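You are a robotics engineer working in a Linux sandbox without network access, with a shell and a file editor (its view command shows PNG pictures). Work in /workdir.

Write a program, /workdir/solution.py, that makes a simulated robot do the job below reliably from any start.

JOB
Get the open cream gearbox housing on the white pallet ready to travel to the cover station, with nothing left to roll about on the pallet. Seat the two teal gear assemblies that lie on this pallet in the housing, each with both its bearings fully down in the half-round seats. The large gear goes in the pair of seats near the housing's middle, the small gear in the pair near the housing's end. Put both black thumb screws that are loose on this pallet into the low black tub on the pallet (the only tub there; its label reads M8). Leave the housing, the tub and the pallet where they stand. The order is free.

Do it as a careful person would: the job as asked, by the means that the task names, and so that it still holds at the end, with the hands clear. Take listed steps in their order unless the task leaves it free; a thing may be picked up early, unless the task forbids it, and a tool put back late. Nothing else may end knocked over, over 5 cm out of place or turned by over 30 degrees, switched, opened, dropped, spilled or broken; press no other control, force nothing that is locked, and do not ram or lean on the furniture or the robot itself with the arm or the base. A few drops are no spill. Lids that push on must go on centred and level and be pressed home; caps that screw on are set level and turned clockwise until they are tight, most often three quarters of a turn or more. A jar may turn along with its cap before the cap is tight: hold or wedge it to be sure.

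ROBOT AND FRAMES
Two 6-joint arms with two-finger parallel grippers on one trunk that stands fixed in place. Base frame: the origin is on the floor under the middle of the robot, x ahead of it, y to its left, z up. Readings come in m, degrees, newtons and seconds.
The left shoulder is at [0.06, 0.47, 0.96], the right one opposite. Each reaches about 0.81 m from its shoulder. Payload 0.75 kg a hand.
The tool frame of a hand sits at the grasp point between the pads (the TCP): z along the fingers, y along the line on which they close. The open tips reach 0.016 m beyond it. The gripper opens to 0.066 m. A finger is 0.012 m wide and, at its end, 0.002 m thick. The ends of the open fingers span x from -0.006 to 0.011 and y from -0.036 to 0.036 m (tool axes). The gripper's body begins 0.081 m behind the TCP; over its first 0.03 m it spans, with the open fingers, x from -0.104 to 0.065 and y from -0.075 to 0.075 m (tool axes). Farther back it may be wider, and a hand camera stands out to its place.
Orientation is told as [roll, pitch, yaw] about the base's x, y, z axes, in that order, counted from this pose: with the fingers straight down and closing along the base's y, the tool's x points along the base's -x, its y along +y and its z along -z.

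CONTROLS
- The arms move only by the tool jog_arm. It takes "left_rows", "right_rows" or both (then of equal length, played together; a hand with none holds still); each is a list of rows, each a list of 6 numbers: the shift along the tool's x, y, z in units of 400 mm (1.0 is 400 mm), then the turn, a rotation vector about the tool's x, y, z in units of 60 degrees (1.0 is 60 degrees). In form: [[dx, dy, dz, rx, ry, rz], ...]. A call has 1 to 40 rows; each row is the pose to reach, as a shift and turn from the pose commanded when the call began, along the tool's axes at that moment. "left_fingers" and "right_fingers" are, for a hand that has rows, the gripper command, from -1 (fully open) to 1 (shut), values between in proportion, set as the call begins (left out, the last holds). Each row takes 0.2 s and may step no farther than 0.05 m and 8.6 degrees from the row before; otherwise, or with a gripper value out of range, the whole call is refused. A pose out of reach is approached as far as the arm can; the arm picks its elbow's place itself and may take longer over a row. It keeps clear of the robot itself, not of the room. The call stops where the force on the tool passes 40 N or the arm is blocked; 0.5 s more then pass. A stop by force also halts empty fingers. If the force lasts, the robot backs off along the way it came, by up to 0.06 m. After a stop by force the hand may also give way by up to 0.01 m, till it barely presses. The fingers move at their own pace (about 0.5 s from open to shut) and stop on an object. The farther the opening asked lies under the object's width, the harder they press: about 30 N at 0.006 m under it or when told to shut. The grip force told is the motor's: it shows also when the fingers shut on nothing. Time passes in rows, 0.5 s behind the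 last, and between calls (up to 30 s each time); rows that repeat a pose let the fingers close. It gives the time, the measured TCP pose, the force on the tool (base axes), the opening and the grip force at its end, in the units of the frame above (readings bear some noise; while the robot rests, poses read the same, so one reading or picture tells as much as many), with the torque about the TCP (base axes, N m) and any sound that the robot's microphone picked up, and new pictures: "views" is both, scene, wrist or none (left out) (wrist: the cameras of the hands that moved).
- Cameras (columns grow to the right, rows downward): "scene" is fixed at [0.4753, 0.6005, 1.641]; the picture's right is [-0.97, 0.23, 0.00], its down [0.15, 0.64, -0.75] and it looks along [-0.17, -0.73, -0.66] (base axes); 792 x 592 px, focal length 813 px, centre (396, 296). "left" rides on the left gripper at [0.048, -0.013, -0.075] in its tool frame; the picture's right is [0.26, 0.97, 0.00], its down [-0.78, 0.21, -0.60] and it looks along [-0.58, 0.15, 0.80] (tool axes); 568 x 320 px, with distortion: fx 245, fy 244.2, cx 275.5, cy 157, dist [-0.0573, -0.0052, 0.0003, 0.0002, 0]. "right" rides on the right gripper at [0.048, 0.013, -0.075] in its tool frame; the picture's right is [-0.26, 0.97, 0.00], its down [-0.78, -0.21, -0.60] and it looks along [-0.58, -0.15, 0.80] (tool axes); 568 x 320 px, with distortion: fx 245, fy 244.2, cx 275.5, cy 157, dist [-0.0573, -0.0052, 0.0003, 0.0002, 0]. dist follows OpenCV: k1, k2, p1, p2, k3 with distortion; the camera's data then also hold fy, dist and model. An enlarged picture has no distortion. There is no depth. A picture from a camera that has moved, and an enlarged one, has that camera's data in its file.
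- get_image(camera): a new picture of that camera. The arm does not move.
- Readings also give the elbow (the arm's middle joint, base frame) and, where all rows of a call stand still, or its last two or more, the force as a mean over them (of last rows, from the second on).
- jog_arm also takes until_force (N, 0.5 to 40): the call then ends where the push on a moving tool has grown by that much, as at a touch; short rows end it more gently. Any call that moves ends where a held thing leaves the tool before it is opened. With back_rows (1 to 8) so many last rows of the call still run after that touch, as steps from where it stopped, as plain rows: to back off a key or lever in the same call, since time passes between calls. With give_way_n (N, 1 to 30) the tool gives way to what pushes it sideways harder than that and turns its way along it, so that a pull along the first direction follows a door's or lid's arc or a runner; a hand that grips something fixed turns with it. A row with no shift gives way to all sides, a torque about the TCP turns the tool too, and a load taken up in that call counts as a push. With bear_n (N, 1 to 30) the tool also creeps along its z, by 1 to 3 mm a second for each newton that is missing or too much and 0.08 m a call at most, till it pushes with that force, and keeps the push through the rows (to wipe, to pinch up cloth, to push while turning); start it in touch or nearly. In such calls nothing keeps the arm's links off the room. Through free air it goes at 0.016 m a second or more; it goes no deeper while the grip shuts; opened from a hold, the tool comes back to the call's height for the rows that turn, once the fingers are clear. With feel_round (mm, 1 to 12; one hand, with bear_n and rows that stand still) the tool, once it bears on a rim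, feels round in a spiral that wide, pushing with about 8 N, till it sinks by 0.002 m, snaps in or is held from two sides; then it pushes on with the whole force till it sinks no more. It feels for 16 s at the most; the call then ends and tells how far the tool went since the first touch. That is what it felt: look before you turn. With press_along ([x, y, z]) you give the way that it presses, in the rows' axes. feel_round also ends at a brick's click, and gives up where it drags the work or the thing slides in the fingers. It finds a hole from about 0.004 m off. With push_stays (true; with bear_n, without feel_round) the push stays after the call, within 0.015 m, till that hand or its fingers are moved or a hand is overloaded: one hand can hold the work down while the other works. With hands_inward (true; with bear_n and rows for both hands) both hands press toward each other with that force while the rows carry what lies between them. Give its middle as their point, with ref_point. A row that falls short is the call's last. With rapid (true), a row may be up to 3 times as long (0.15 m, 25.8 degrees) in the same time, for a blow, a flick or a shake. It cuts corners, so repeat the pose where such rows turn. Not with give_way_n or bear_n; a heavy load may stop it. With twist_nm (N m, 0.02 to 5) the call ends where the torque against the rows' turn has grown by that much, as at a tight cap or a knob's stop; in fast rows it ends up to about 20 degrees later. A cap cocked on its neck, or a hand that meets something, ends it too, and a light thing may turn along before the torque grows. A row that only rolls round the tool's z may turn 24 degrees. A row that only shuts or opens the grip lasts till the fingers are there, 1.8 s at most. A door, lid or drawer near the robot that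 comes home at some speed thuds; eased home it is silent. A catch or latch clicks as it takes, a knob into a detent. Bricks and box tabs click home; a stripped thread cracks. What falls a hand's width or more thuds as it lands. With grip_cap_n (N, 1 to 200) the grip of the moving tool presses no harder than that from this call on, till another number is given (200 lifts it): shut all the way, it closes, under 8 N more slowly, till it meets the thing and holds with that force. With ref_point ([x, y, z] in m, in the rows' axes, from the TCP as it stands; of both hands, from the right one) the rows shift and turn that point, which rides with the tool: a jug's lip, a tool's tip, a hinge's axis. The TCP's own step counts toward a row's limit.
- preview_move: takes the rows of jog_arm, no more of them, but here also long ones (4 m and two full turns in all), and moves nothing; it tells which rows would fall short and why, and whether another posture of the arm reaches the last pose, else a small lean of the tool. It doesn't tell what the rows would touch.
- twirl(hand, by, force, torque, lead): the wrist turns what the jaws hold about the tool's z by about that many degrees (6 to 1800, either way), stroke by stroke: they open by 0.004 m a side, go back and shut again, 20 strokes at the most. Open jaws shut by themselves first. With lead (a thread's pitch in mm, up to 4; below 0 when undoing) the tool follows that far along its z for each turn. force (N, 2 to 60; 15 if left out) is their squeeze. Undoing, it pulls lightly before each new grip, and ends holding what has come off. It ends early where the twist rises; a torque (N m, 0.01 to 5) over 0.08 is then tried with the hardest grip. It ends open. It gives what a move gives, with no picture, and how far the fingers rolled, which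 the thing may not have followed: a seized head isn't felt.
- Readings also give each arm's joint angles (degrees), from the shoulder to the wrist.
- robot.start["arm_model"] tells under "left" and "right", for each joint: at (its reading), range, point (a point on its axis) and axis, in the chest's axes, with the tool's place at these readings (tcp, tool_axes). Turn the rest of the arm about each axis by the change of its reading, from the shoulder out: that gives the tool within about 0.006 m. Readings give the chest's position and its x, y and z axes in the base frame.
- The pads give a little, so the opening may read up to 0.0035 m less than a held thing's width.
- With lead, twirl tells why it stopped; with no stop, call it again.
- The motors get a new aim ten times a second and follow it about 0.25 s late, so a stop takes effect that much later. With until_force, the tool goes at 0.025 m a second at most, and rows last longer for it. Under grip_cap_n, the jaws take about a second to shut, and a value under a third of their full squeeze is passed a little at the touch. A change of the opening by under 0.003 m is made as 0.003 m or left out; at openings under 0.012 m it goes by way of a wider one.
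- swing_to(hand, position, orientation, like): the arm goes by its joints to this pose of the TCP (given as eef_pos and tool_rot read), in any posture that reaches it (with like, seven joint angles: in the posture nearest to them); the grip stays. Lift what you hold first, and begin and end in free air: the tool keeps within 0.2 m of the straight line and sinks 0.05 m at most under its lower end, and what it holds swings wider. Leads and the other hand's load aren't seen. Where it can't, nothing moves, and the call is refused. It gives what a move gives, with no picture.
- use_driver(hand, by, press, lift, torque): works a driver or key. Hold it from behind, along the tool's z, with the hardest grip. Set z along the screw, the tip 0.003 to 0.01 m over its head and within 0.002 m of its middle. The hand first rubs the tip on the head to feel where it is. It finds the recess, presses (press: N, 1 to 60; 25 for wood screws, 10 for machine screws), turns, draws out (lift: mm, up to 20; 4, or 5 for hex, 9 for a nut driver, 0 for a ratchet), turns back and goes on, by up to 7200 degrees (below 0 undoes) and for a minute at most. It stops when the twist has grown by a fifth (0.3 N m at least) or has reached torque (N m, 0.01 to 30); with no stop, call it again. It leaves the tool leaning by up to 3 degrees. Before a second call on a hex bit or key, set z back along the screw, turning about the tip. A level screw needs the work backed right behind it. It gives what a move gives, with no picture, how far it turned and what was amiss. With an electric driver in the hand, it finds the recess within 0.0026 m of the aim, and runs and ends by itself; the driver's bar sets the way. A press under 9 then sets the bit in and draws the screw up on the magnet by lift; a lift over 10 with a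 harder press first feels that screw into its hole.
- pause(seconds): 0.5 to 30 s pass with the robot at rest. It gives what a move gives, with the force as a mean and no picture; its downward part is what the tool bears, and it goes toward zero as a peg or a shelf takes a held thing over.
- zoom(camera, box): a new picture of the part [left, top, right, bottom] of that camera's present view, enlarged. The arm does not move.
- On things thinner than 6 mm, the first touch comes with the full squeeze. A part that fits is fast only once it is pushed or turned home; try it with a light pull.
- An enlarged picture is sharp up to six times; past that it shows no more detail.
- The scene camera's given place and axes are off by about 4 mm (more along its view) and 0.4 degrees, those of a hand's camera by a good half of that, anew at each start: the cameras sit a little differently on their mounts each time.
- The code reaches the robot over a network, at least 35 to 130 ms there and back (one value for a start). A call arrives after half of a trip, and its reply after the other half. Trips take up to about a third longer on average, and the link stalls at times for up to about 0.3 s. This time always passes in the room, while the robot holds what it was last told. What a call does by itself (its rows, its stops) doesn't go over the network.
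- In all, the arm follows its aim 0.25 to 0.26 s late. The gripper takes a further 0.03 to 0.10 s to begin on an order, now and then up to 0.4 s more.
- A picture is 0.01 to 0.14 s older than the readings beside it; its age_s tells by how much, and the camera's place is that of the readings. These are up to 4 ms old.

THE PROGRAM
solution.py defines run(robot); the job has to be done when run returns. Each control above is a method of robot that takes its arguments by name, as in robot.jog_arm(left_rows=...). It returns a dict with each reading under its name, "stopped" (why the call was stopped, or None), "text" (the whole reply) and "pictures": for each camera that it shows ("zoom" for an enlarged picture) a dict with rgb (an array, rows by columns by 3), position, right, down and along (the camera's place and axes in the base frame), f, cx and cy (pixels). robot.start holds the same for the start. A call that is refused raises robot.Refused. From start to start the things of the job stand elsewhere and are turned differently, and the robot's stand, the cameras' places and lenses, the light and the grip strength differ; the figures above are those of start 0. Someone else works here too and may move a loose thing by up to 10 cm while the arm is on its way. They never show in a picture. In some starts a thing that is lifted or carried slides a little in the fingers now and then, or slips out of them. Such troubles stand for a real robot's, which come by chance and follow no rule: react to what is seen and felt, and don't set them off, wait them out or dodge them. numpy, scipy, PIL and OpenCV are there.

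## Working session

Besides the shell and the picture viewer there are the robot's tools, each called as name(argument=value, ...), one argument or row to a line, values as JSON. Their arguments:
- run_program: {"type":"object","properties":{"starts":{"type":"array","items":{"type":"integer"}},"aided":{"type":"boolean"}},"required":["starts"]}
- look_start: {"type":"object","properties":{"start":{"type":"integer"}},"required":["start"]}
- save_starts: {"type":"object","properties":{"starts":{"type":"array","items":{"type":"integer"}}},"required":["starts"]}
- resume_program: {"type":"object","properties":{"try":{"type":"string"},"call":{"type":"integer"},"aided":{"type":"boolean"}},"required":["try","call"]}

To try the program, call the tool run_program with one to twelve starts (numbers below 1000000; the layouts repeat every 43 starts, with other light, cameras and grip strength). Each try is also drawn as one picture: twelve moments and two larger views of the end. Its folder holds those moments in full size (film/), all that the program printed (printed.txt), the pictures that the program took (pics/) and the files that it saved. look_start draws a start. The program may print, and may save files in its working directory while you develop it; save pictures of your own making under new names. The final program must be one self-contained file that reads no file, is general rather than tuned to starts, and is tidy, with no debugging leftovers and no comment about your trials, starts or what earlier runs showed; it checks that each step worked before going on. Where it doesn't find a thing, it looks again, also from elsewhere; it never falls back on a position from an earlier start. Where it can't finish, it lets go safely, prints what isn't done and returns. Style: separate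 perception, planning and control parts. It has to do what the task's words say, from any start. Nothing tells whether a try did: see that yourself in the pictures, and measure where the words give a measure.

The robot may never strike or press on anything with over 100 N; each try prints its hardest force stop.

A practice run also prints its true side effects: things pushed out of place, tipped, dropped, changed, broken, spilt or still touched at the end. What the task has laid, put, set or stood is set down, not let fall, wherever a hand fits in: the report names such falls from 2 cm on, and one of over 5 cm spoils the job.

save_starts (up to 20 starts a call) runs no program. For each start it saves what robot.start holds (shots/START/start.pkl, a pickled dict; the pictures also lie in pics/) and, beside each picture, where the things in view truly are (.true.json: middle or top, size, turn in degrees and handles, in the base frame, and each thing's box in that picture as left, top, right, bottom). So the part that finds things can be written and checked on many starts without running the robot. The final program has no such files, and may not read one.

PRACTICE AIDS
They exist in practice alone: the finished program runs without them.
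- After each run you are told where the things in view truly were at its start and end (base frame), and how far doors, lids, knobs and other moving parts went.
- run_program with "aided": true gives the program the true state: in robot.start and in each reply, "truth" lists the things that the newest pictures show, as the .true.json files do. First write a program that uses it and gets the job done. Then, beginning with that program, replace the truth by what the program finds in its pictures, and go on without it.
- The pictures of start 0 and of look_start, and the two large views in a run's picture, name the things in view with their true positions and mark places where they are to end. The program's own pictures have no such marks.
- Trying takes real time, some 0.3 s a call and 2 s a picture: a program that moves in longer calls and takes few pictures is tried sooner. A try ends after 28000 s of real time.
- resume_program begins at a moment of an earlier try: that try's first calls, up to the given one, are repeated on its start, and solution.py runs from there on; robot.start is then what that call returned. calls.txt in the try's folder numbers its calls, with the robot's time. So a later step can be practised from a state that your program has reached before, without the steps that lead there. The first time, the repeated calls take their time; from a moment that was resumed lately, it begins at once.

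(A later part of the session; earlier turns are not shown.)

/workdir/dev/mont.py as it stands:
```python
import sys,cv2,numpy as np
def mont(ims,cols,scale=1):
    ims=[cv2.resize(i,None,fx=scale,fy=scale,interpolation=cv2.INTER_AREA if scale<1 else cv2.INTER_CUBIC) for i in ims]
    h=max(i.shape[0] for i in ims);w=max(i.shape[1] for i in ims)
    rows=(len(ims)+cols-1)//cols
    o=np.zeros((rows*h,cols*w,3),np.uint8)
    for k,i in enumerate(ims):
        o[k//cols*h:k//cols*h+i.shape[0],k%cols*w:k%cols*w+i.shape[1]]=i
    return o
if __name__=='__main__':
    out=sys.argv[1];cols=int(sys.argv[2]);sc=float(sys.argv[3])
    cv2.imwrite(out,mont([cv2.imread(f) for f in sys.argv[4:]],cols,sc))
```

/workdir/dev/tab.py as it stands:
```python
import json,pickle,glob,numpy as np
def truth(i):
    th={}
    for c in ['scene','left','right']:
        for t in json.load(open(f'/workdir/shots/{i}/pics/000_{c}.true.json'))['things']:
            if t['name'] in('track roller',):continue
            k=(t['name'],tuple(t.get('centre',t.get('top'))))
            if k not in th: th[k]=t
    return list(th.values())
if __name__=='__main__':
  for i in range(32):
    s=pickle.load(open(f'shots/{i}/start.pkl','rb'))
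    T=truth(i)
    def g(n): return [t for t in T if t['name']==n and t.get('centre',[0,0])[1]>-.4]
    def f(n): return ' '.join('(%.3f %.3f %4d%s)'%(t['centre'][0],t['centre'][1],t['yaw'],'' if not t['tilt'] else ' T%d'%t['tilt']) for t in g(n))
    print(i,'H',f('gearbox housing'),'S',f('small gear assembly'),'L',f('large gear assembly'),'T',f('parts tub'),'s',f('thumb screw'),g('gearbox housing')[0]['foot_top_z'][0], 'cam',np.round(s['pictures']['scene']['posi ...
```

View /workdir/dev/m1.png

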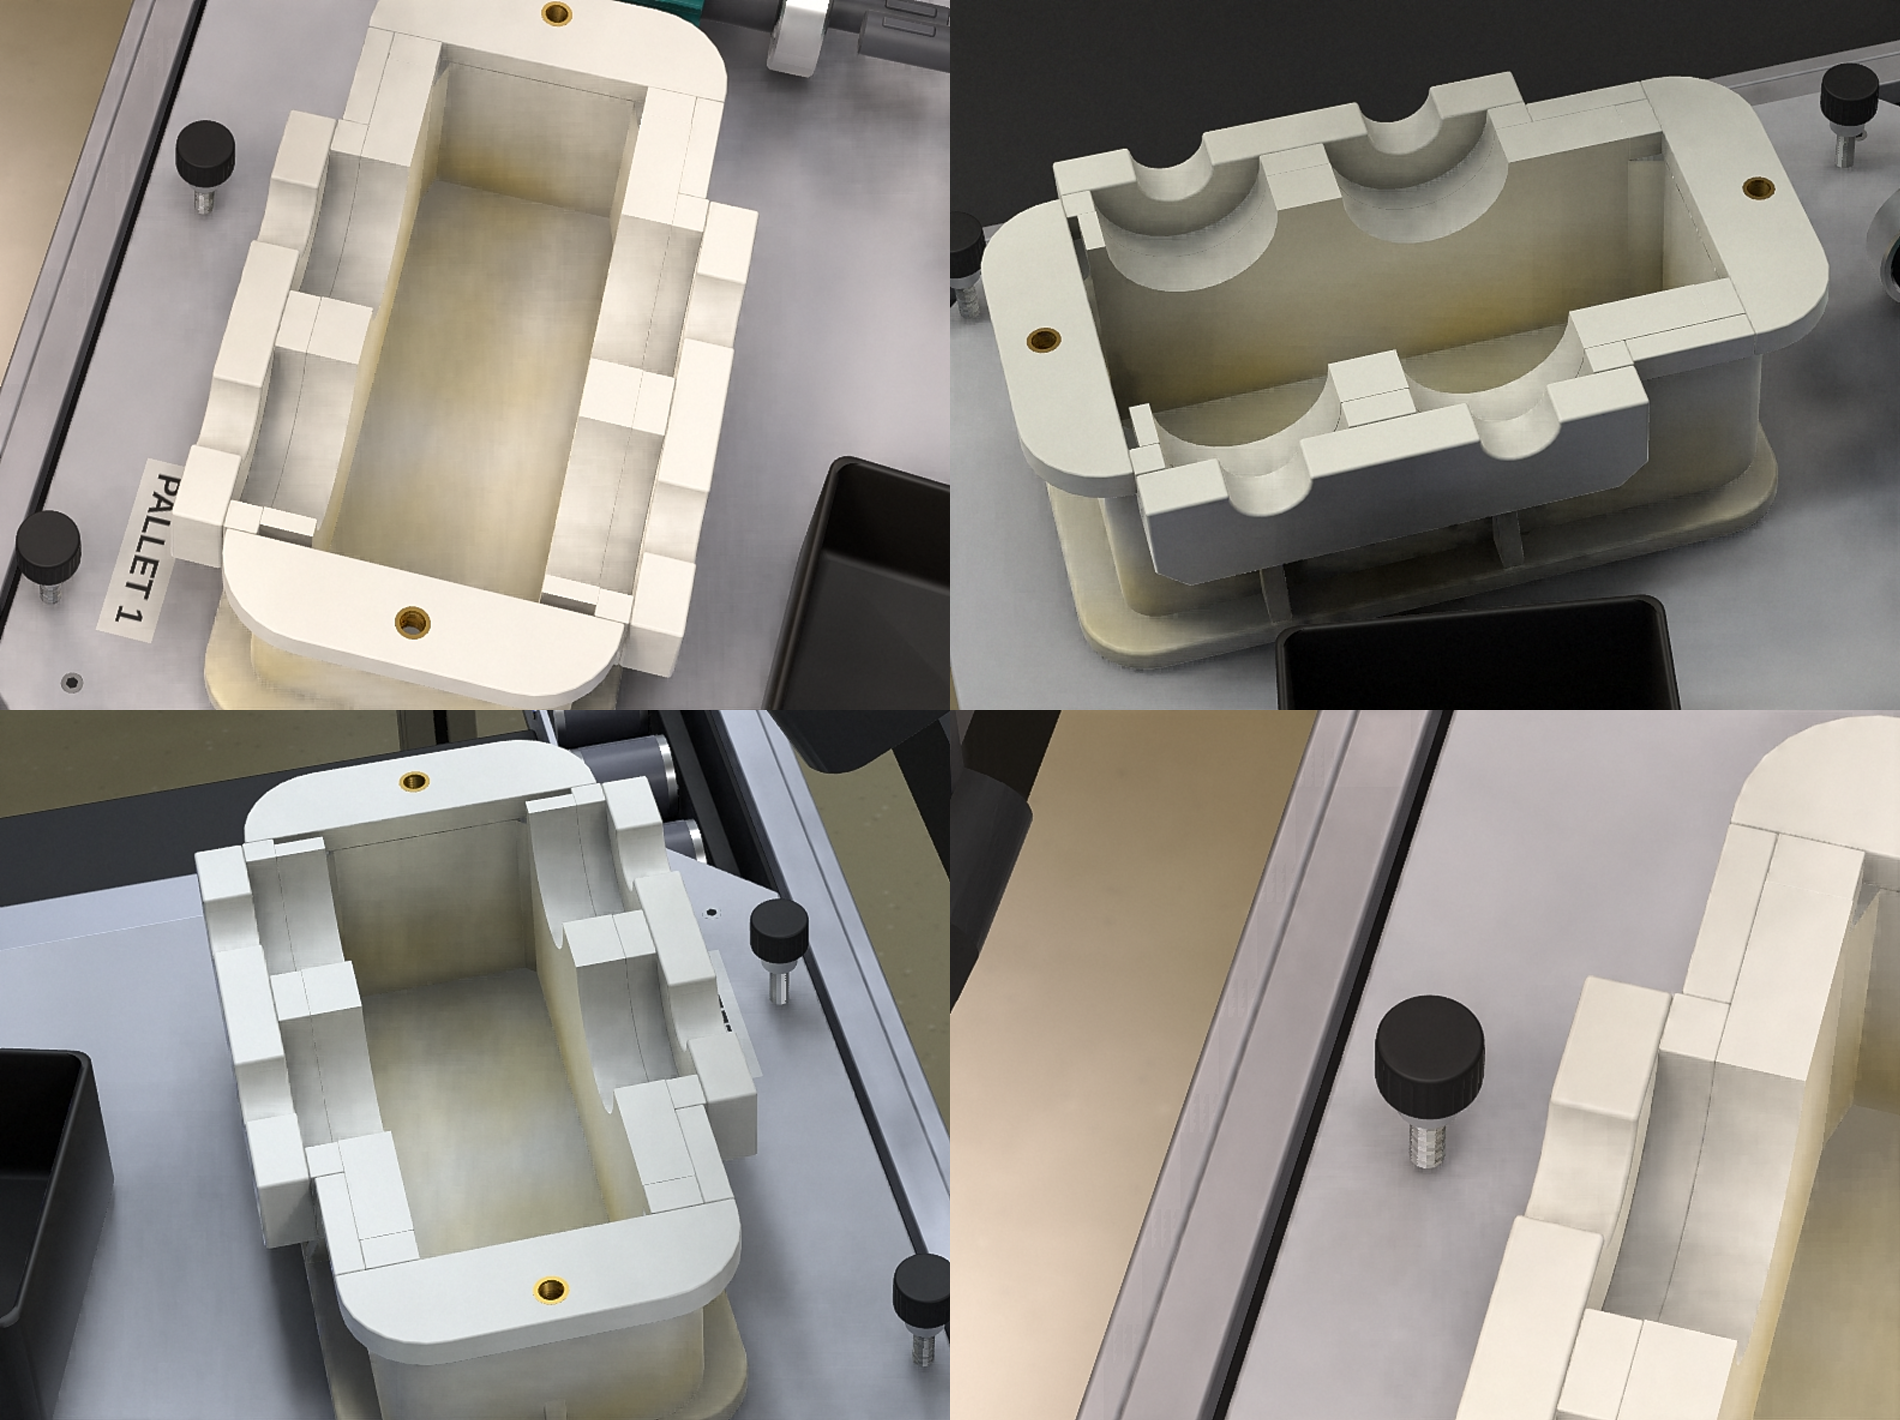

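View /workdir/dev/m2.png

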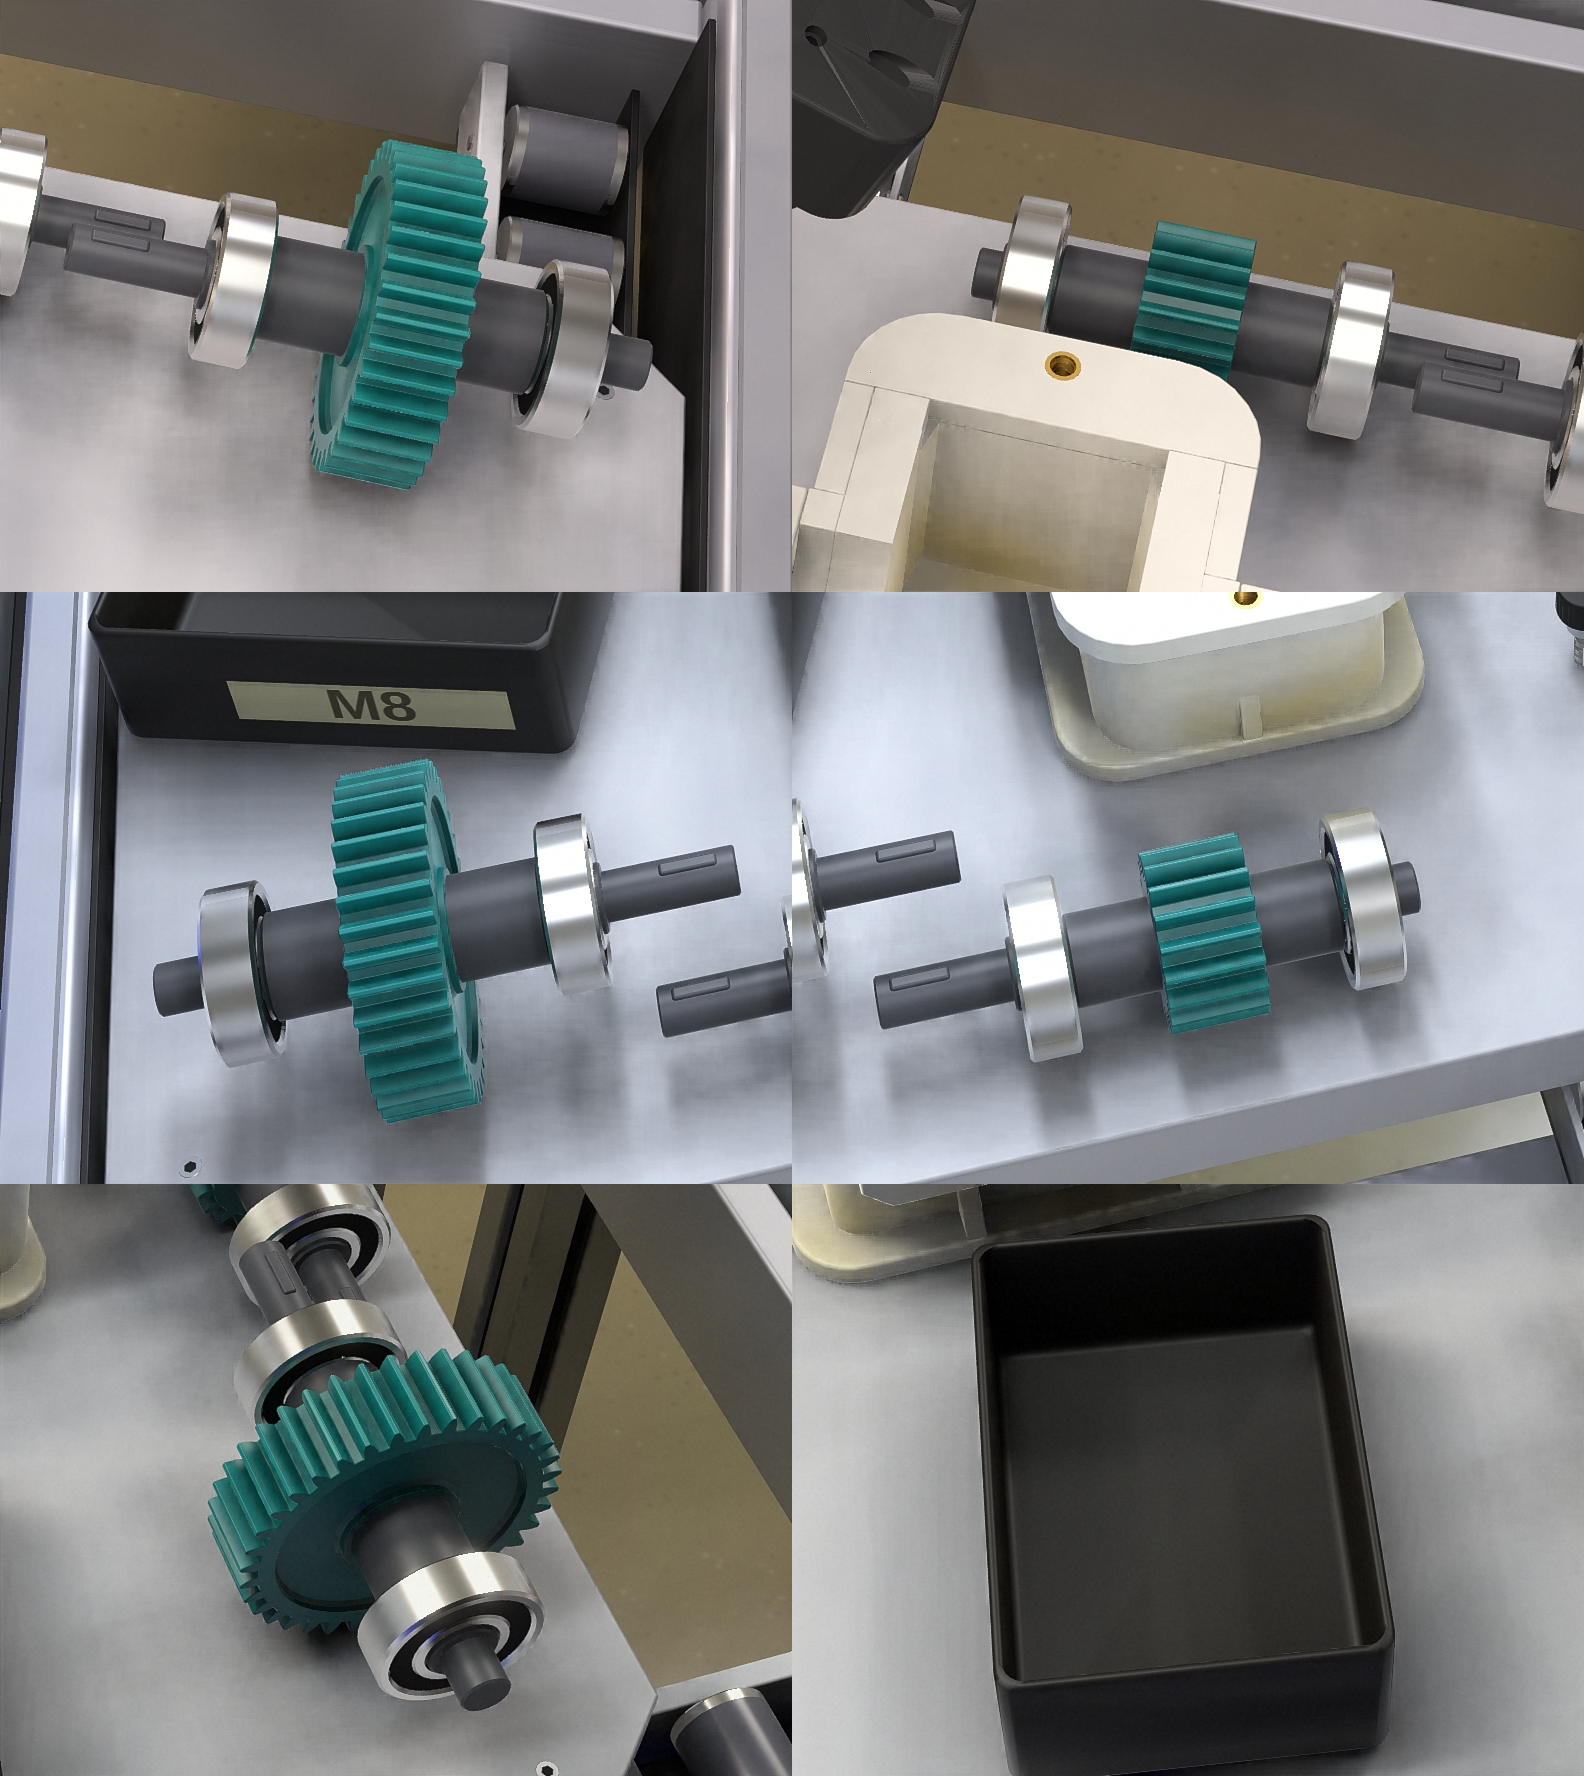

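```bash
cd /workdir; cat > dev/rect.py <<'E'
import cv2,json,numpy as np
def load(p):
    c=json.load(open(p+'.json')); c={k:(np.array(v) if isinstance(v,list) else v) for k,v in c.items()}
    c['bgr']=cv2.imread(p+'.png'); return c
def proj(p,X):
    d=X-p['position']; z=d@p['along']
    return np.stack([p['cx']+p['f']*(d@p['right'])/z,p['cy']+p['f']*(d@p['down'])/z],-1)
def rect(p,c,w,h,res,grid=0.01):
    xs=np.arange(-w/2,w/2,res); ys=np.arange(h/2,-h/2,-res)
    X,Y=np.meshgrid(xs,ys)
    uv=proj(p,np.stack([X+c[0],Y+c[1],0*X+c[2]],-1)).astype(np.float32)
    im=cv2.remap(p['bgr'],uv[...,0],uv[...,1],cv2.INTER_CUBIC)
    for x in np.arange(-.2,.2,grid):
        u=int(round((x+w/2)/res))
        if 0<=u<im.shape[1]:
            cv2.line(im,(u,0),(u,12),(0,0,255),1); cv2.putText(im,'%d'%round(x*1000),(u-10,24),0,.35,(0,0,255))
    for y in np.arange(-.2,.2,grid):
        v=int(round((h/2-y)/res))
        if 0<=v<im.shape[0]:
            cv2.line(im,(0,v),(12,v),(0,0,255),1); cv2.putText(im,'%d'%round(y*1000),(14,v+4),0,.35,(0,0,255))
    return im
if __name__=='__main__':
    a=[rect(load(f'runs/003_start{s}/pics/001_zoom'),(.395,-.04,.998),.18,.27,.0002) for s in (4,14)]
    cv2.imwrite('dev/m1.png',np.hstack(a))
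E
python3 dev/rect.py
```

```text
(no output)
```

View /workdir/dev/m1.png

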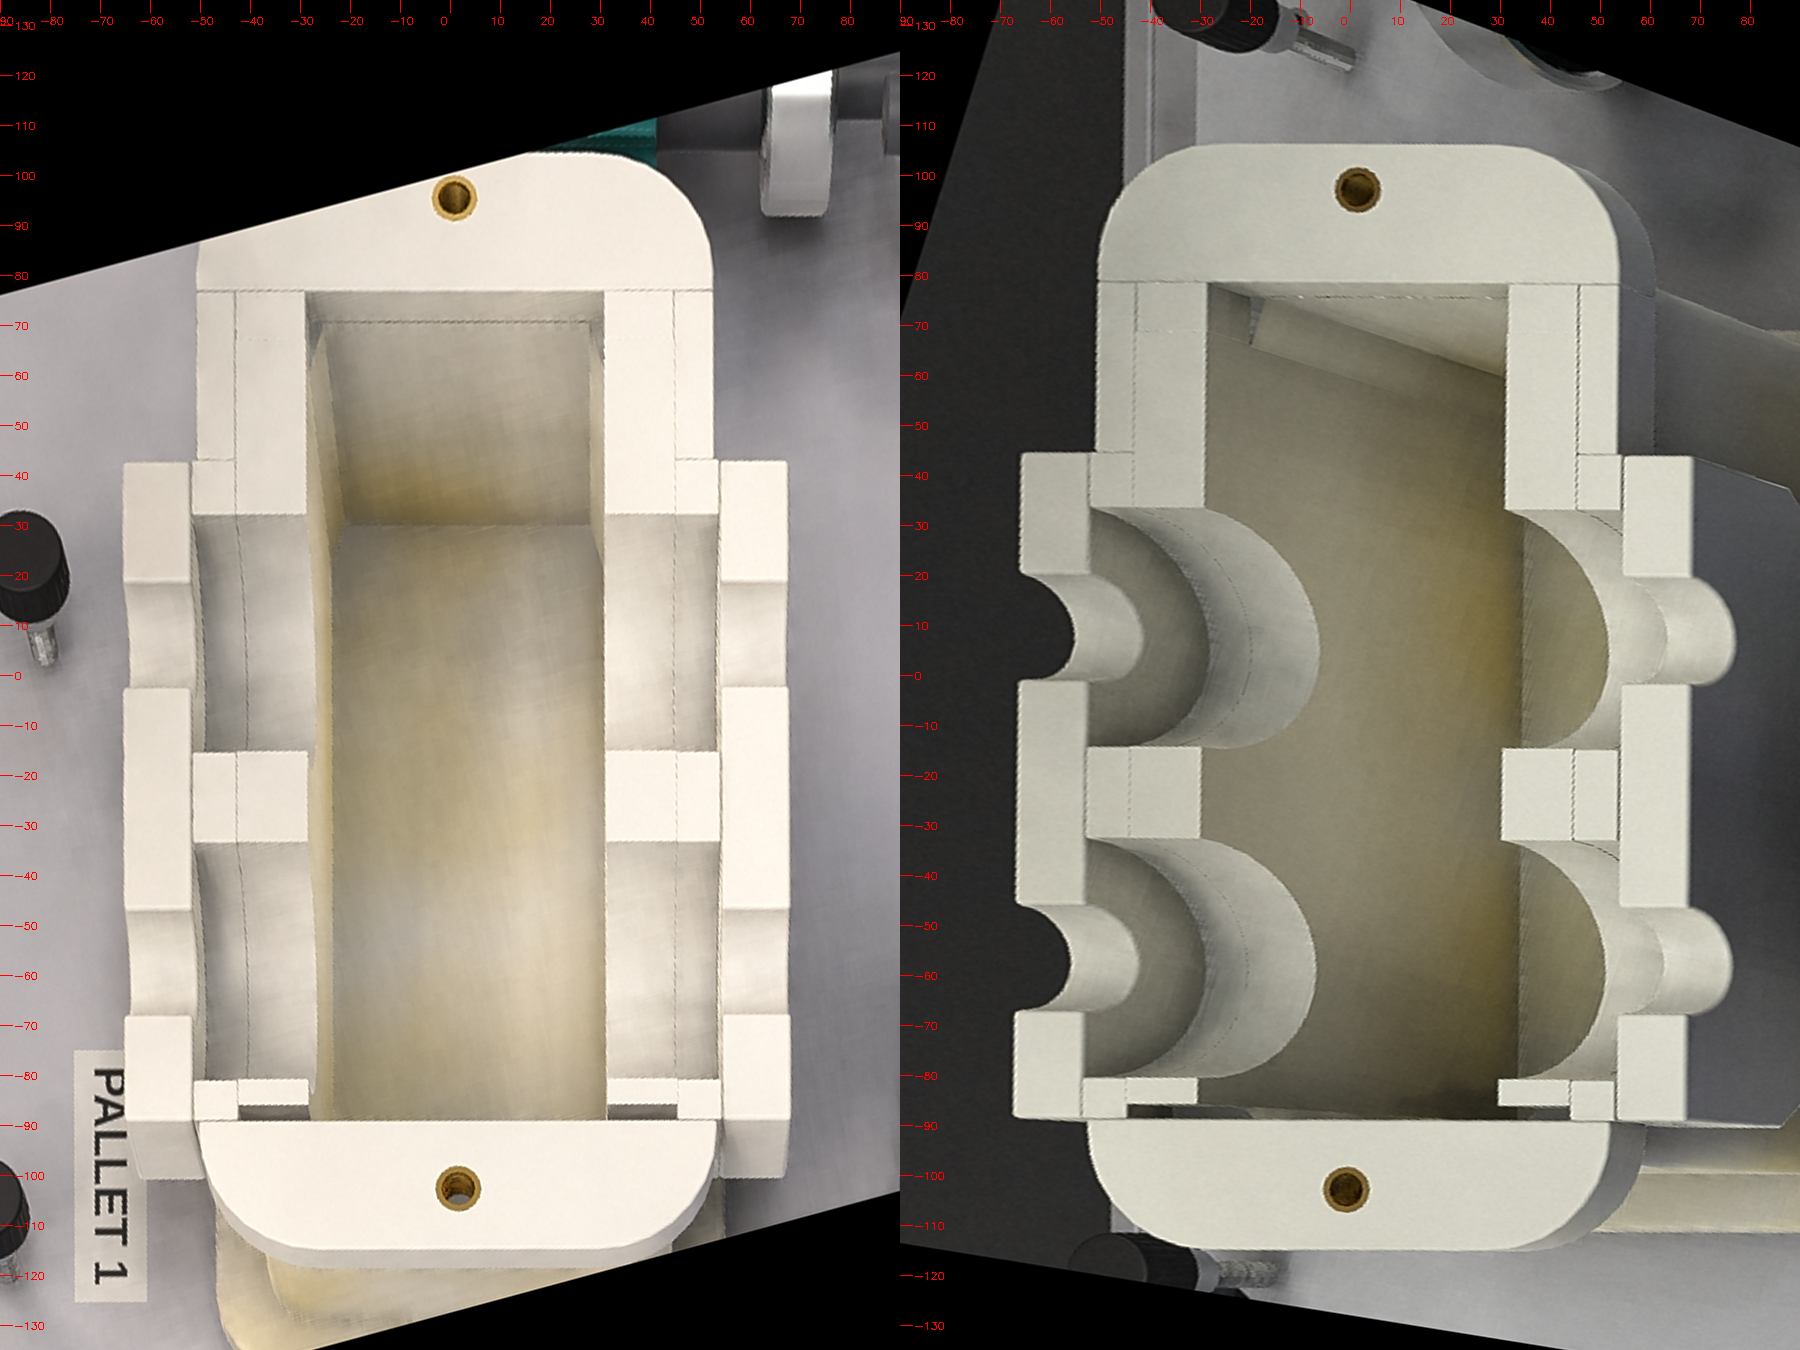

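```bash
cd /workdir
cat > dev/base.py <<'E'
import numpy as np, cv2, pickle, time
from scipy.spatial.transform import Rotation as Rot
R0=np.diag([-1.,1,-1])
def rpy2R(a): return Rot.from_euler('xyz',a,degrees=True).as_matrix()@R0
def R2rpy(R): return Rot.from_matrix(R@R0).as_euler('xyz',degrees=True)
def rv(v): return Rot.from_rotvec(v).as_matrix()
def logR(R): return Rot.from_matrix(R).as_rotvec()
def unit(v): v=np.asarray(v,float); return v/np.linalg.norm(v)
def frame(z,y):
    z=unit(z); y=unit(np.asarray(y,float)-z*(z@y)); return np.stack([np.cross(y,z),y,z],1)
def proj(p,X):
    d=np.asarray(X)-p['position']; z=d@p['along']
    return np.stack([p['cx']+p['f']*(d@p['right'])/z,p['cy']+p['f']*(d@p['down'])/z],-1),z
class Arm:
    def __init__(s,robot,h):
        s.r=robot; s.h=h; s.last=robot.start; s.cp,s.cR=s.pose()
    def pose(s): return np.array(s.last[s.h+'_eef_pos']),rpy2R(s.last[s.h+'_tool_rot'])
    def go(s,p,R,step=.03,ang=6,fingers=None,hold=0,**kw):
        p=np.array(p,float)
        d=s.cR.T@(p-s.cp); w=np.degrees(logR(s.cR.T@R))
        n=int(max(1,np.ceil(np.linalg.norm(d)/step),np.ceil(np.linalg.norm(w)/ang)))
        if n+hold>40:
            s.go((p+s.cp)/2,s.cR@rv(np.radians(w)/2),step,ang,fingers); return s.go(p,R,step,ang,fingers,hold,**kw)
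        rows=[list(map(float,np.r_[d/.4,w/60]*min(1,(k+1)/n))) for k in range(n+hold)]
        kw[s.h+'_rows']=rows
        if fingers is not None: kw[s.h+'_fingers']=fingers
        s.last=s.r.jog_arm(**kw); s.cp,s.cR=p,R
        mp,mR=s.pose()
        print(s.h,'t',s.last['time_s'],'cmd',p.round(4),'err mm',((mp-p)*1e3).round(1),'deg',np.degrees(logR(mR@R.T)).round(1),'F',s.last[s.h+'_ft_force'],'gap',s.last[s.h+'_finger_gap'],s.last[s.h+'_gripper_force'],'q',s.last[s.h+'_joint angles'],s.last['stopped'] or '')
        if s.last['stopped']: print(s.last['text']); s.cp,s.cR=mp,mR
        return s.last
    def settle(s,p,R,n=2,**kw):
        for k in range(n):
            mp,mR=s.pose()
            s.go(s.cp+p-mp,R@mR.T@s.cR,**kw)
def zoom_at(robot,X,r,cam='scene'):
    p=robot.start['pictures'][cam]
    c,z=proj(p,X); h=max(r*p['f']/z,50); w=h*792/592
    return robot.zoom(camera=cam,box=[int(max(0,c[0]-w)),int(max(0,c[1]-h)),int(min(792,c[0]+w)),int(min(592,c[1]+h))])
E
cat > dev/e1.py <<'E'
def run(robot):
    L=Arm(robot,'left'); Rr=Arm(robot,'right')
    cam=robot.start['pictures']['scene']['position']
    Rr.go([.25,-.35,1.2],R0)
    P=np.array([.40,.12,1.10]); v=unit(P-cam)
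    z=unit(np.cross(v,[1,0,0])); z=z if z[2]<0 else -z
    log=[]
    for f in (-1,1):
      for y in (np.cross(z,v),v):
        y=y if y[1]-y[0]>0 else -y
        R=frame(z,y)
        print(robot.preview_move(left_rows=[[0,0,0,0,0,0]])['text'])
        L.go(P,R,fingers=f); L.settle(P,R)
        zoom_at(robot,P-.07*z,.12); log.append(L.pose())
        robot.get_image(camera='left')
    pickle.dump(log,open('log.pkl','wb'))
    print(L.last['text'])
E
cat dev/base.py dev/e1.py > solution.py
```

```text
(no output)
```

run_program(
  starts=[4],
)

```text
start 4: the program ran to its end; ended at 24 s after 25 calls; force stops 0; side effects: none; picture: runs/004_start4/film.png
truly, at the start (base frame, m): small gear assembly middle [0.423, 0.128, 0.944], turned 180.0 degrees; near housing's input seat top [0.395, -0.093, 0.974], turned 180.0 degrees; large gear assembly middle [0.573, 0.103, 0.966], turned 180.0 degrees; near housing's output seat top [0.395, -0.027, 0.974], turned 180.0 degrees; thumb screw middle [0.301, 0.019, 0.937], turned 160.0 degrees; parts tub middle [0.56, -0.101, 0.946], turned -4.0 degrees; thumb screw middle [0.292, -0.119, 0.937], turned -91.0 degrees; gearbox housing middle [0.395, -0.04, 0.959], turned 180.0 degrees; input shaft middle [0.427, 0.128, 0.944], turned to -0.0 degrees (shut 0.0, open 360.0); track roller middle [0.31, 0.154, 0.88], turned to 0.0 degrees (shut 0.0, open 360.0); track roller middle [0.31, -0.164, 0.88], turned to 0.0 degrees (shut 0.0, open 360.0); track roller middle [0.31, 0.2, 0.88], turned to 0.0 degrees (shut 0.0, open 360.0); track roller middle [0.31, -0.21, 0.88], turned to 0.0 degrees (shut 0.0, open 360.0); track roller middle [0.31, 0.245, 0.88], turned to 0.0 degrees (shut 0.0,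 open 360.0); track roller middle [0.31, -0.255, 0.88], turned to 0.0 degrees (shut 0.0, open 360.0); workpiece pallet middle [0.473, -0.007, 0.907], turned 180.0 degrees
truly, at the end (base frame, m): small gear assembly middle [0.423, 0.128, 0.944], turned 180.0 degrees; near housing's input seat top [0.395, -0.093, 0.974], turned 180.0 degrees; large gear assembly middle [0.573, 0.103, 0.966], turned 180.0 degrees; near housing's output seat top [0.395, -0.027, 0.974], turned 180.0 degrees; thumb screw middle [0.301, 0.019, 0.937], turned 160.0 degrees; parts tub middle [0.56, -0.101, 0.946], turned -4.0 degrees; thumb screw middle [0.292, -0.119, 0.937], turned -91.0 degrees; input shaft middle [0.427, 0.128, 0.944], turned to -0.0 degrees (shut 0.0, open 360.0); gearbox housing middle [0.395, -0.04, 0.959], turned 180.0 degrees; output shaft middle [0.572, 0.103, 0.966], turned to 0.0 degrees (shut 0.0, open 360.0); track roller middle [0.31, 0.154, 0.88], turned to 0.0 degrees (shut 0.0, open 360.0); workpiece pallet middle [0.473, -0.007, 0.907], turned 180.0 degrees; track roller middle [0.31, 0.2, 0.88], turned to 0.0 degrees (shut 0.0, open 360.0); track roller middle [0.31, 0.245, 0.88], turned to 0.0 degrees (shut 0.0, open 360.0); track roller middle [0.31, -0.346, 0.88], turned to 0.0 degrees (shut 0.0, open 360.0); track roller middle [0.31, -0.392, 0.88], turned to 0.0 degrees (shut 0.0, open 360.0)
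truly, parts that move: input shaft turns from 0 (shut) to 360 (open) degrees: -0 at the start, -0 to -0 on the way, -0 at the end; track roller turns from 0 (shut) to 360 (open) degrees: 0 at the start, 0 to 0 on the way, 0 at the end; track roller turns from 0 (shut) to 360 (open) degrees: 0 at the start, 0 to 0 on the way, 0 at the end; track roller turns from 0 (shut) to 360 (open) degrees: 0 at the start, 0 to 0 on the way, 0 at the end; track roller turns from 0 (shut) to 360 (open) degrees: 0 at the start, 0 to 0 on the way, 0 at the end; track roller turns from 0 (shut) to 360 (open) degrees: 0 at the start, 0 to 0 on the way, 0 at the end; track roller turns from 0 (shut) to 360 (open) degrees: 0 at the start, 0 to 0 on the way, 0 at the end; track roller turns from 0 (shut) to 360 (open) degrees: 0 at the start, 0 to 0 on the way, 0 at the end
F [14.0, -6.7, 2.9] gap 0.0661 0.1 q [31.2, 7.8, 0.0, 84.1, 41.6, 67.0, 114.0] 
left t 8.1 cmd [0.3948 0.1202 1.1119] err mm [  5.7   0.1 -10.6] deg [0.4 1.7 0.1] F [16.9, -9.2, 5.7] gap 0.0661 0.0 q [31.4, 7.4, 0.0, 84.2, 41.4, 66.7, 114.0] 
every row is in reach
left t 11.8 cmd [0.4  0.12 1.1 ] err mm [-2.1  2.4  0.9] deg [-0.1  0.6  0.2] F [-9.6, 7.1, -4.0] gap 0.0661 0.1 q [31.2, 7.2, 0.0, 84.7, 41.7, 67.2, 24.0] 
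left t 12.6 cmd [0.4021 0.1176 1.0991] err mm [-2.9  3.9  1.4] deg [-0.1  0.6  0.1] F [-14.1, 9.2, -6.7] gap 0.0661 0.1 q [31.3, 7.4, 0.0, 84.4, 41.4, 67.1, 23.5] 
left t 13.4 cmd [0.4029 0.1161 1.0986] err mm [-2.3  3.9  1.7] deg [-0.1  0.6 -0.1] F [-13.6, 10.5, -6.0] gap 0.0661 0.2 q [31.4, 7.7, 0.0, 83.9, 41.4, 67.1, 23.5] 
every row is in reach
left t 17.4 cmd [0.4  0.12 1.1 ] err mm [ 1.1  0.9 -1.2] deg [-0.2  0.1 -0.3] F [2.5, -2.2, 2.0] gap 0.0 18.5 q [31.1, 7.8, 0.0, 84.3, 41.9, 67.0, 113.0] 
left t 18.1 cmd [0.3989 0.1191 1.1012] err mm [ 1.9  1.8 -2.6] deg [-0.3  0.7 -0.2] F [3.8, -0.8, 1.7] gap 0.0 18.3 q [31.1, 7.8, 0.0, 84.3, 41.8, 67.0, 113.6] 
left t 18.9 cmd [0.3981 0.1182 1.1026] err mm [ 1.5  1.2 -5.1] deg [ 0.   0.9 -0.2] F [2.6, -0.4, -0.3] gap 0.0 18.7 q [31.5, 7.8, 0.0, 84.3, 41.2, 66.9, 113.8] 
every row is in reach
left t 22.7 cmd [0.4  0.12 1.1 ] err mm [-0.2  0.6 -1.2] deg [-0.2  0.8  0. ] F [-2.7, 0.2, -1.8] gap 0.0 19.1 q [31.2, 7.8, 0.0, 84.3, 41.9, 67.3, 23.7] 
left t 23.5 cmd [0.4002 0.1194 1.1012] err mm [ 0.4  1.3 -3.2] deg [-0.1  1.   0.1] F [2.4, 0.3, 1.7] gap 0.0 18.5 q [31.3, 7.8, 0.0, 84.3, 41.4, 67.0, 23.7] 
left t 24.2 cmd [0.3996 0.1187 1.1032] err mm [ 0.8  0.9 -4.9] deg [0.  1.2 0.1] F [-1.7, 2.7, -4.1] gap 0.0 18.6 q [31.4, 7.8, 0.0, 84.3, 41.4, 66.8, 23.6] 
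time_s: 24.2
left_eef_pos: [0.4004, 0.1196, 1.0983]
left_tool_rot: [-45.3, 1.4, 1.3]
left_ft_force: [-1.7, 2.7, -4.1]
left_torque: [-0.04, 0.24, -0.14]
left_finger_gap: 0.0
left_gripper_force: 18.6
left_joint angles: [31.4, 7.8, 0.0, 84.3, 41.4, 66.8, 23.6]
left_elbow: [0.145, 0.4181, 1.2492]
right_eef_pos: [0.2515, -0.3514, 1.1996]
right_tool_rot: [0.4, 0.3, -0.1]
right_ft_force: [4.6, 3.1, 4.1]
right_torque: [0.0, -0.11, -0.05]
right_finger_gap: 0.0661
right_gripper_force: 0.0
right_joint angles: [31.3, -19.1, 0.0, 82.1, 0.6, 117.2, 31.7]
right_elbow: [0.0239, -0.4919, 1.2629]
left joints allow a turn about the tool's z of: [190.0, -150.0]
chest position: [-0.0002, -0.0002, 0.96]
chest axes: [[1.0, 0.0, 0.0], [0.0, 1.0, 0.0], [0.0, 0.0, 1.0]]
```

```bash
cd /workdir; ls runs/004_start4 runs/004_start4/pics; head -8 runs/004_start4/printed.txt; python3 dev/mont.py dev/m1.png 2 1.15 runs/004_start4/pics/*zoom.png; python3 dev/mont.py dev/m2.png 2 1.5 runs/004_start4/pics/00[1-9]*left.png
```

```text
runs/004_start4:
calls.txt
film
film.png
log.pkl
pics
printed.txt
solution.py

runs/004_start4/pics:
000_left.json
000_left.png
000_right.json
000_right.png
000_scene.json
000_scene.png
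007_zoom.json
007_zoom.png
008_left.json
008_left.png
014_zoom.json
014_zoom.png
015_left.json
015_left.png
021_zoom.json
021_zoom.png
022_left.json
022_left.png
028_zoom.json
028_zoom.png
029_left.json
029_left.png
right t 2.5 cmd [ 0.25 -0.35  1.2 ] err mm [ 2.7  0.4 -0.5] deg [ 0.3  0.2 -0.2] F [8.1, 7.3, 9.6] gap 0.0661 0.1 q [31.7, -18.8, 0.0, 81.8, 0.4, 117.1, 32.0] 
every row is in reach
left t 6.5 cmd [0.4  0.12 1.1 ] err mm [  3.8  -0.8 -11.1] deg [ 0.5  1.1 -0.7] F [17.5, -10.2, 5.5] gap 0.0661 0.1 q [31.1, 9.2, 0.0, 83.8, 41.8, 67.5, 112.8] 
left t 7.3 cmd [0.3962 0.1208 1.1111] err mm [  5.2  -0.2 -11.9] deg [ 0.5  1.7 -0.3] F [14.0, -6.7, 2.9] gap 0.0661 0.1 q [31.2, 7.8, 0.0, 84.1, 41.6, 67.0, 114.0] 
left t 8.1 cmd [0.3948 0.1202 1.1119] err mm [  5.7   0.1 -10.6] deg [0.4 1.7 0.1] F [16.9, -9.2, 5.7] gap 0.0661 0.0 q [31.4, 7.4, 0.0, 84.2, 41.4, 66.7, 114.0] 
every row is in reach
left t 11.8 cmd [0.4  0.12 1.1 ] err mm [-2.1  2.4  0.9] deg [-0.1  0.6  0.2] F [-9.6, 7.1, -4.0] gap 0.0661 0.1 q [31.2, 7.2, 0.0, 84.7, 41.7, 67.2, 24.0] 
left t 12.6 cmd [0.4021 0.1176 1.0991] err mm [-2.9  3.9  1.4] deg [-0.1  0.6  0.1] F [-14.1, 9.2, -6.7] gap 0.0661 0.1 q [31.3, 7.4, 0.0, 84.4, 41.4, 67.1, 23.5] 
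```

View /workdir/dev/m1.png

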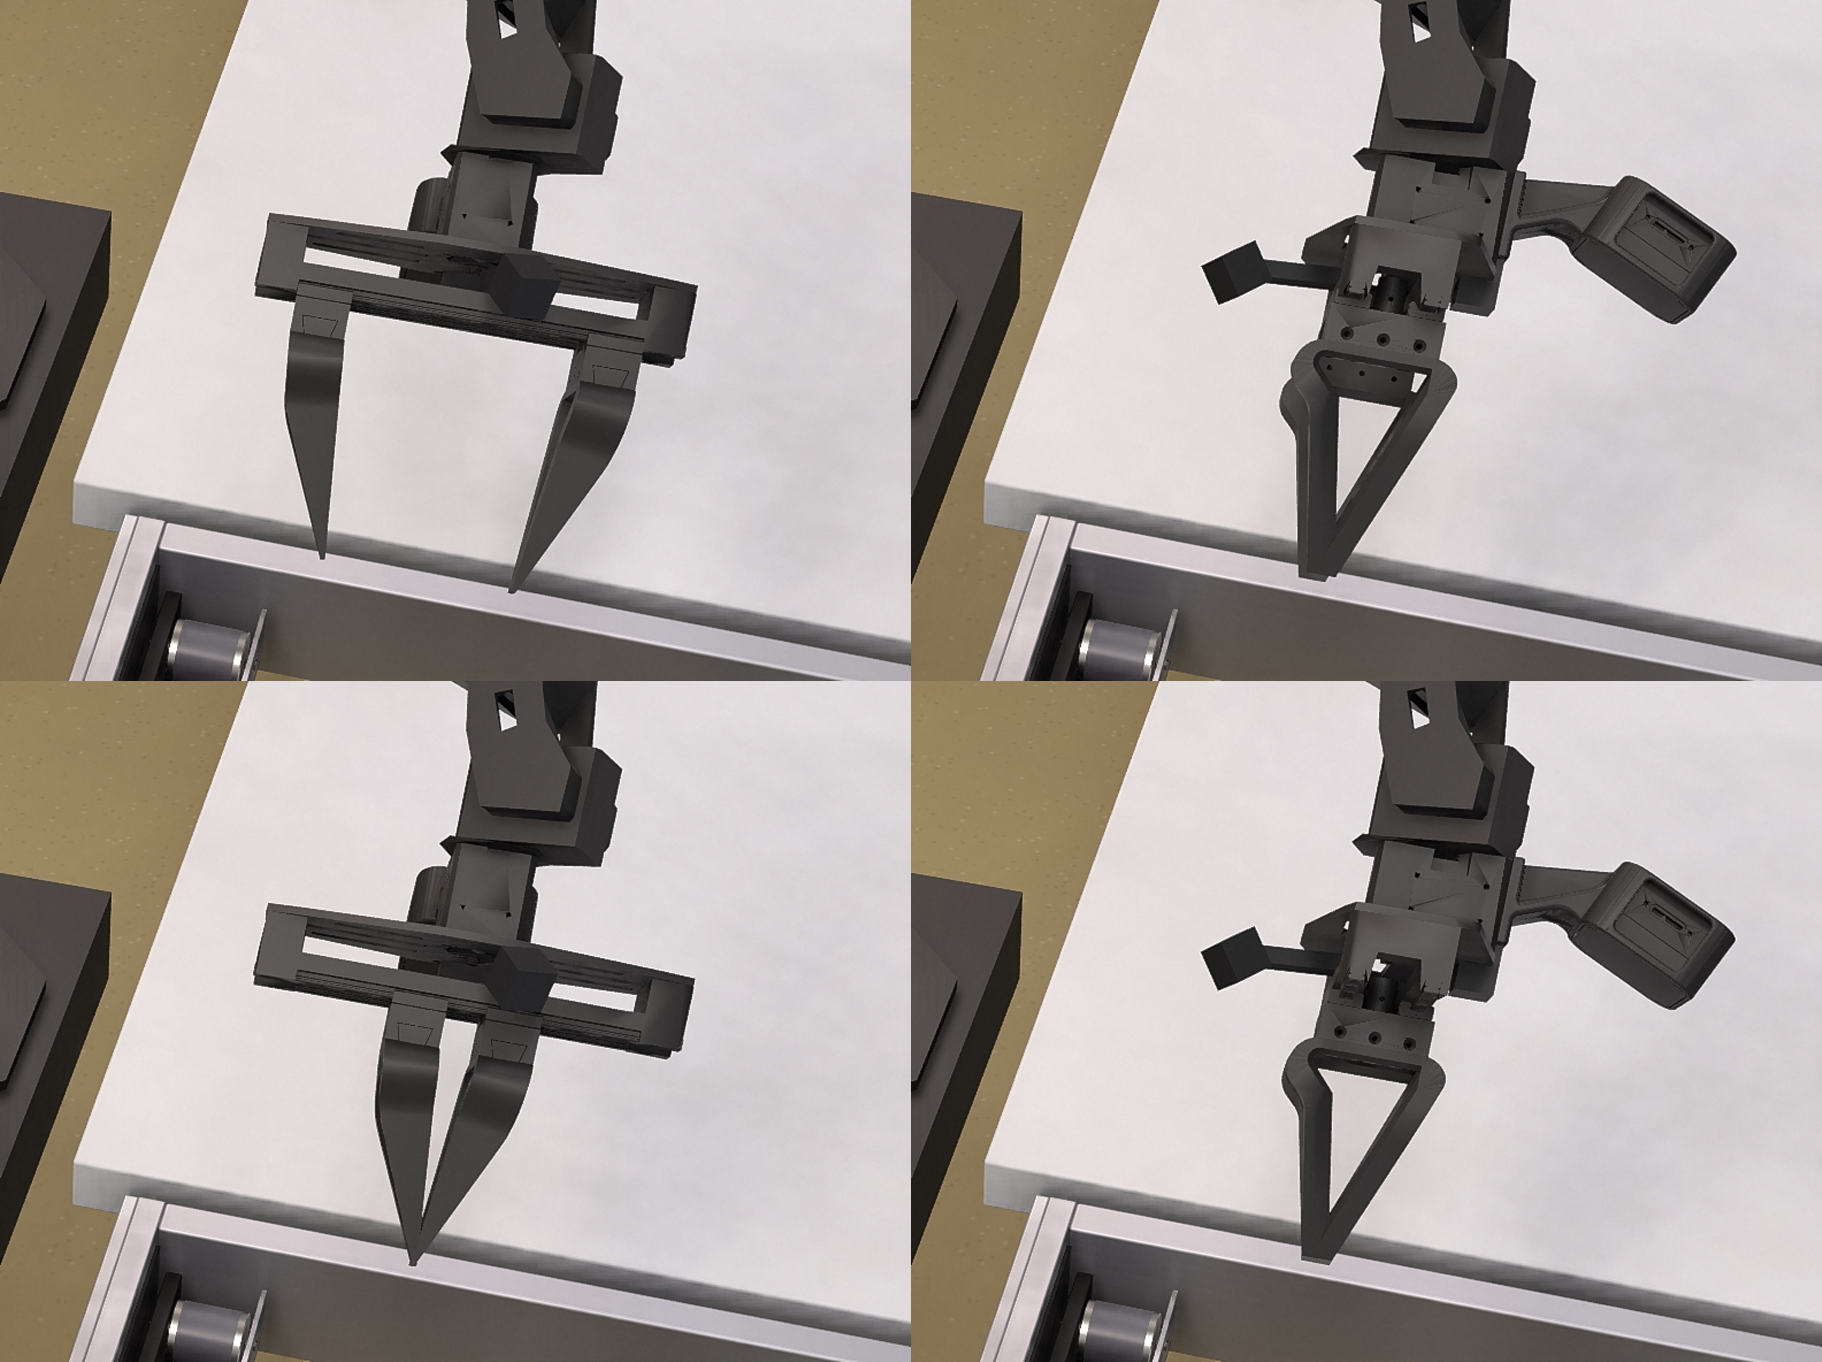

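View /workdir/dev/m2.png

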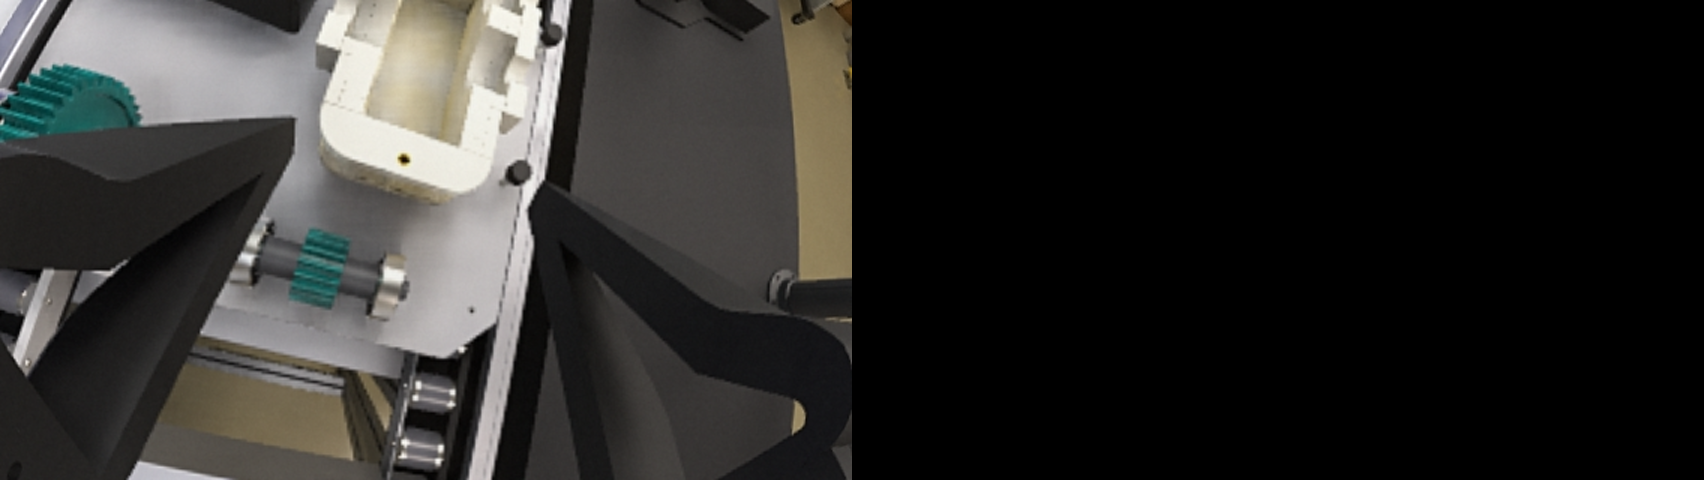

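```bash
cd /workdir; cat > dev/t1.py <<'E'
from rect import *
import pickle
log=pickle.load(open('runs/004_start4/log.pkl','rb'))
o=[]
for n,(p,R),ax in zip(['007','014','021','028'],log,[1,0,1,0]):
    c=load(f'runs/004_start4/pics/{n}_zoom')
    c2=dict(c); c2['position']=R.T@(c['position']-p)
    for k in('right','down','along'): c2[k]=R.T@c[k]
    # plane coords: X=tool axis ax, Y=-z
    M=np.zeros((3,3)); M[0,ax]=1; M[1,2]=-1; M[2,1-ax]=1
    for k in('position','right','down','along'): c2[k]=M@c2[k]
    im=rect(c2,(0,0.07,0),.26,.20,.00028)
    o.append(im)
cv2.imwrite('dev/m1.png',np.vstack([np.hstack(o[:2]),np.hstack(o[2:])]))
E
PYTHONPATH=dev python3 dev/t1.py
```

```text
Traceback (most recent call last):
  File "/workdir/dev/t1.py", line 1, in <module>
    from rect import *
  File "/workdir/dev/rect.py", line 1, in <module>
    import cv2,json,numpy as np
ModuleNotFoundError: No module named 'cv2'
```

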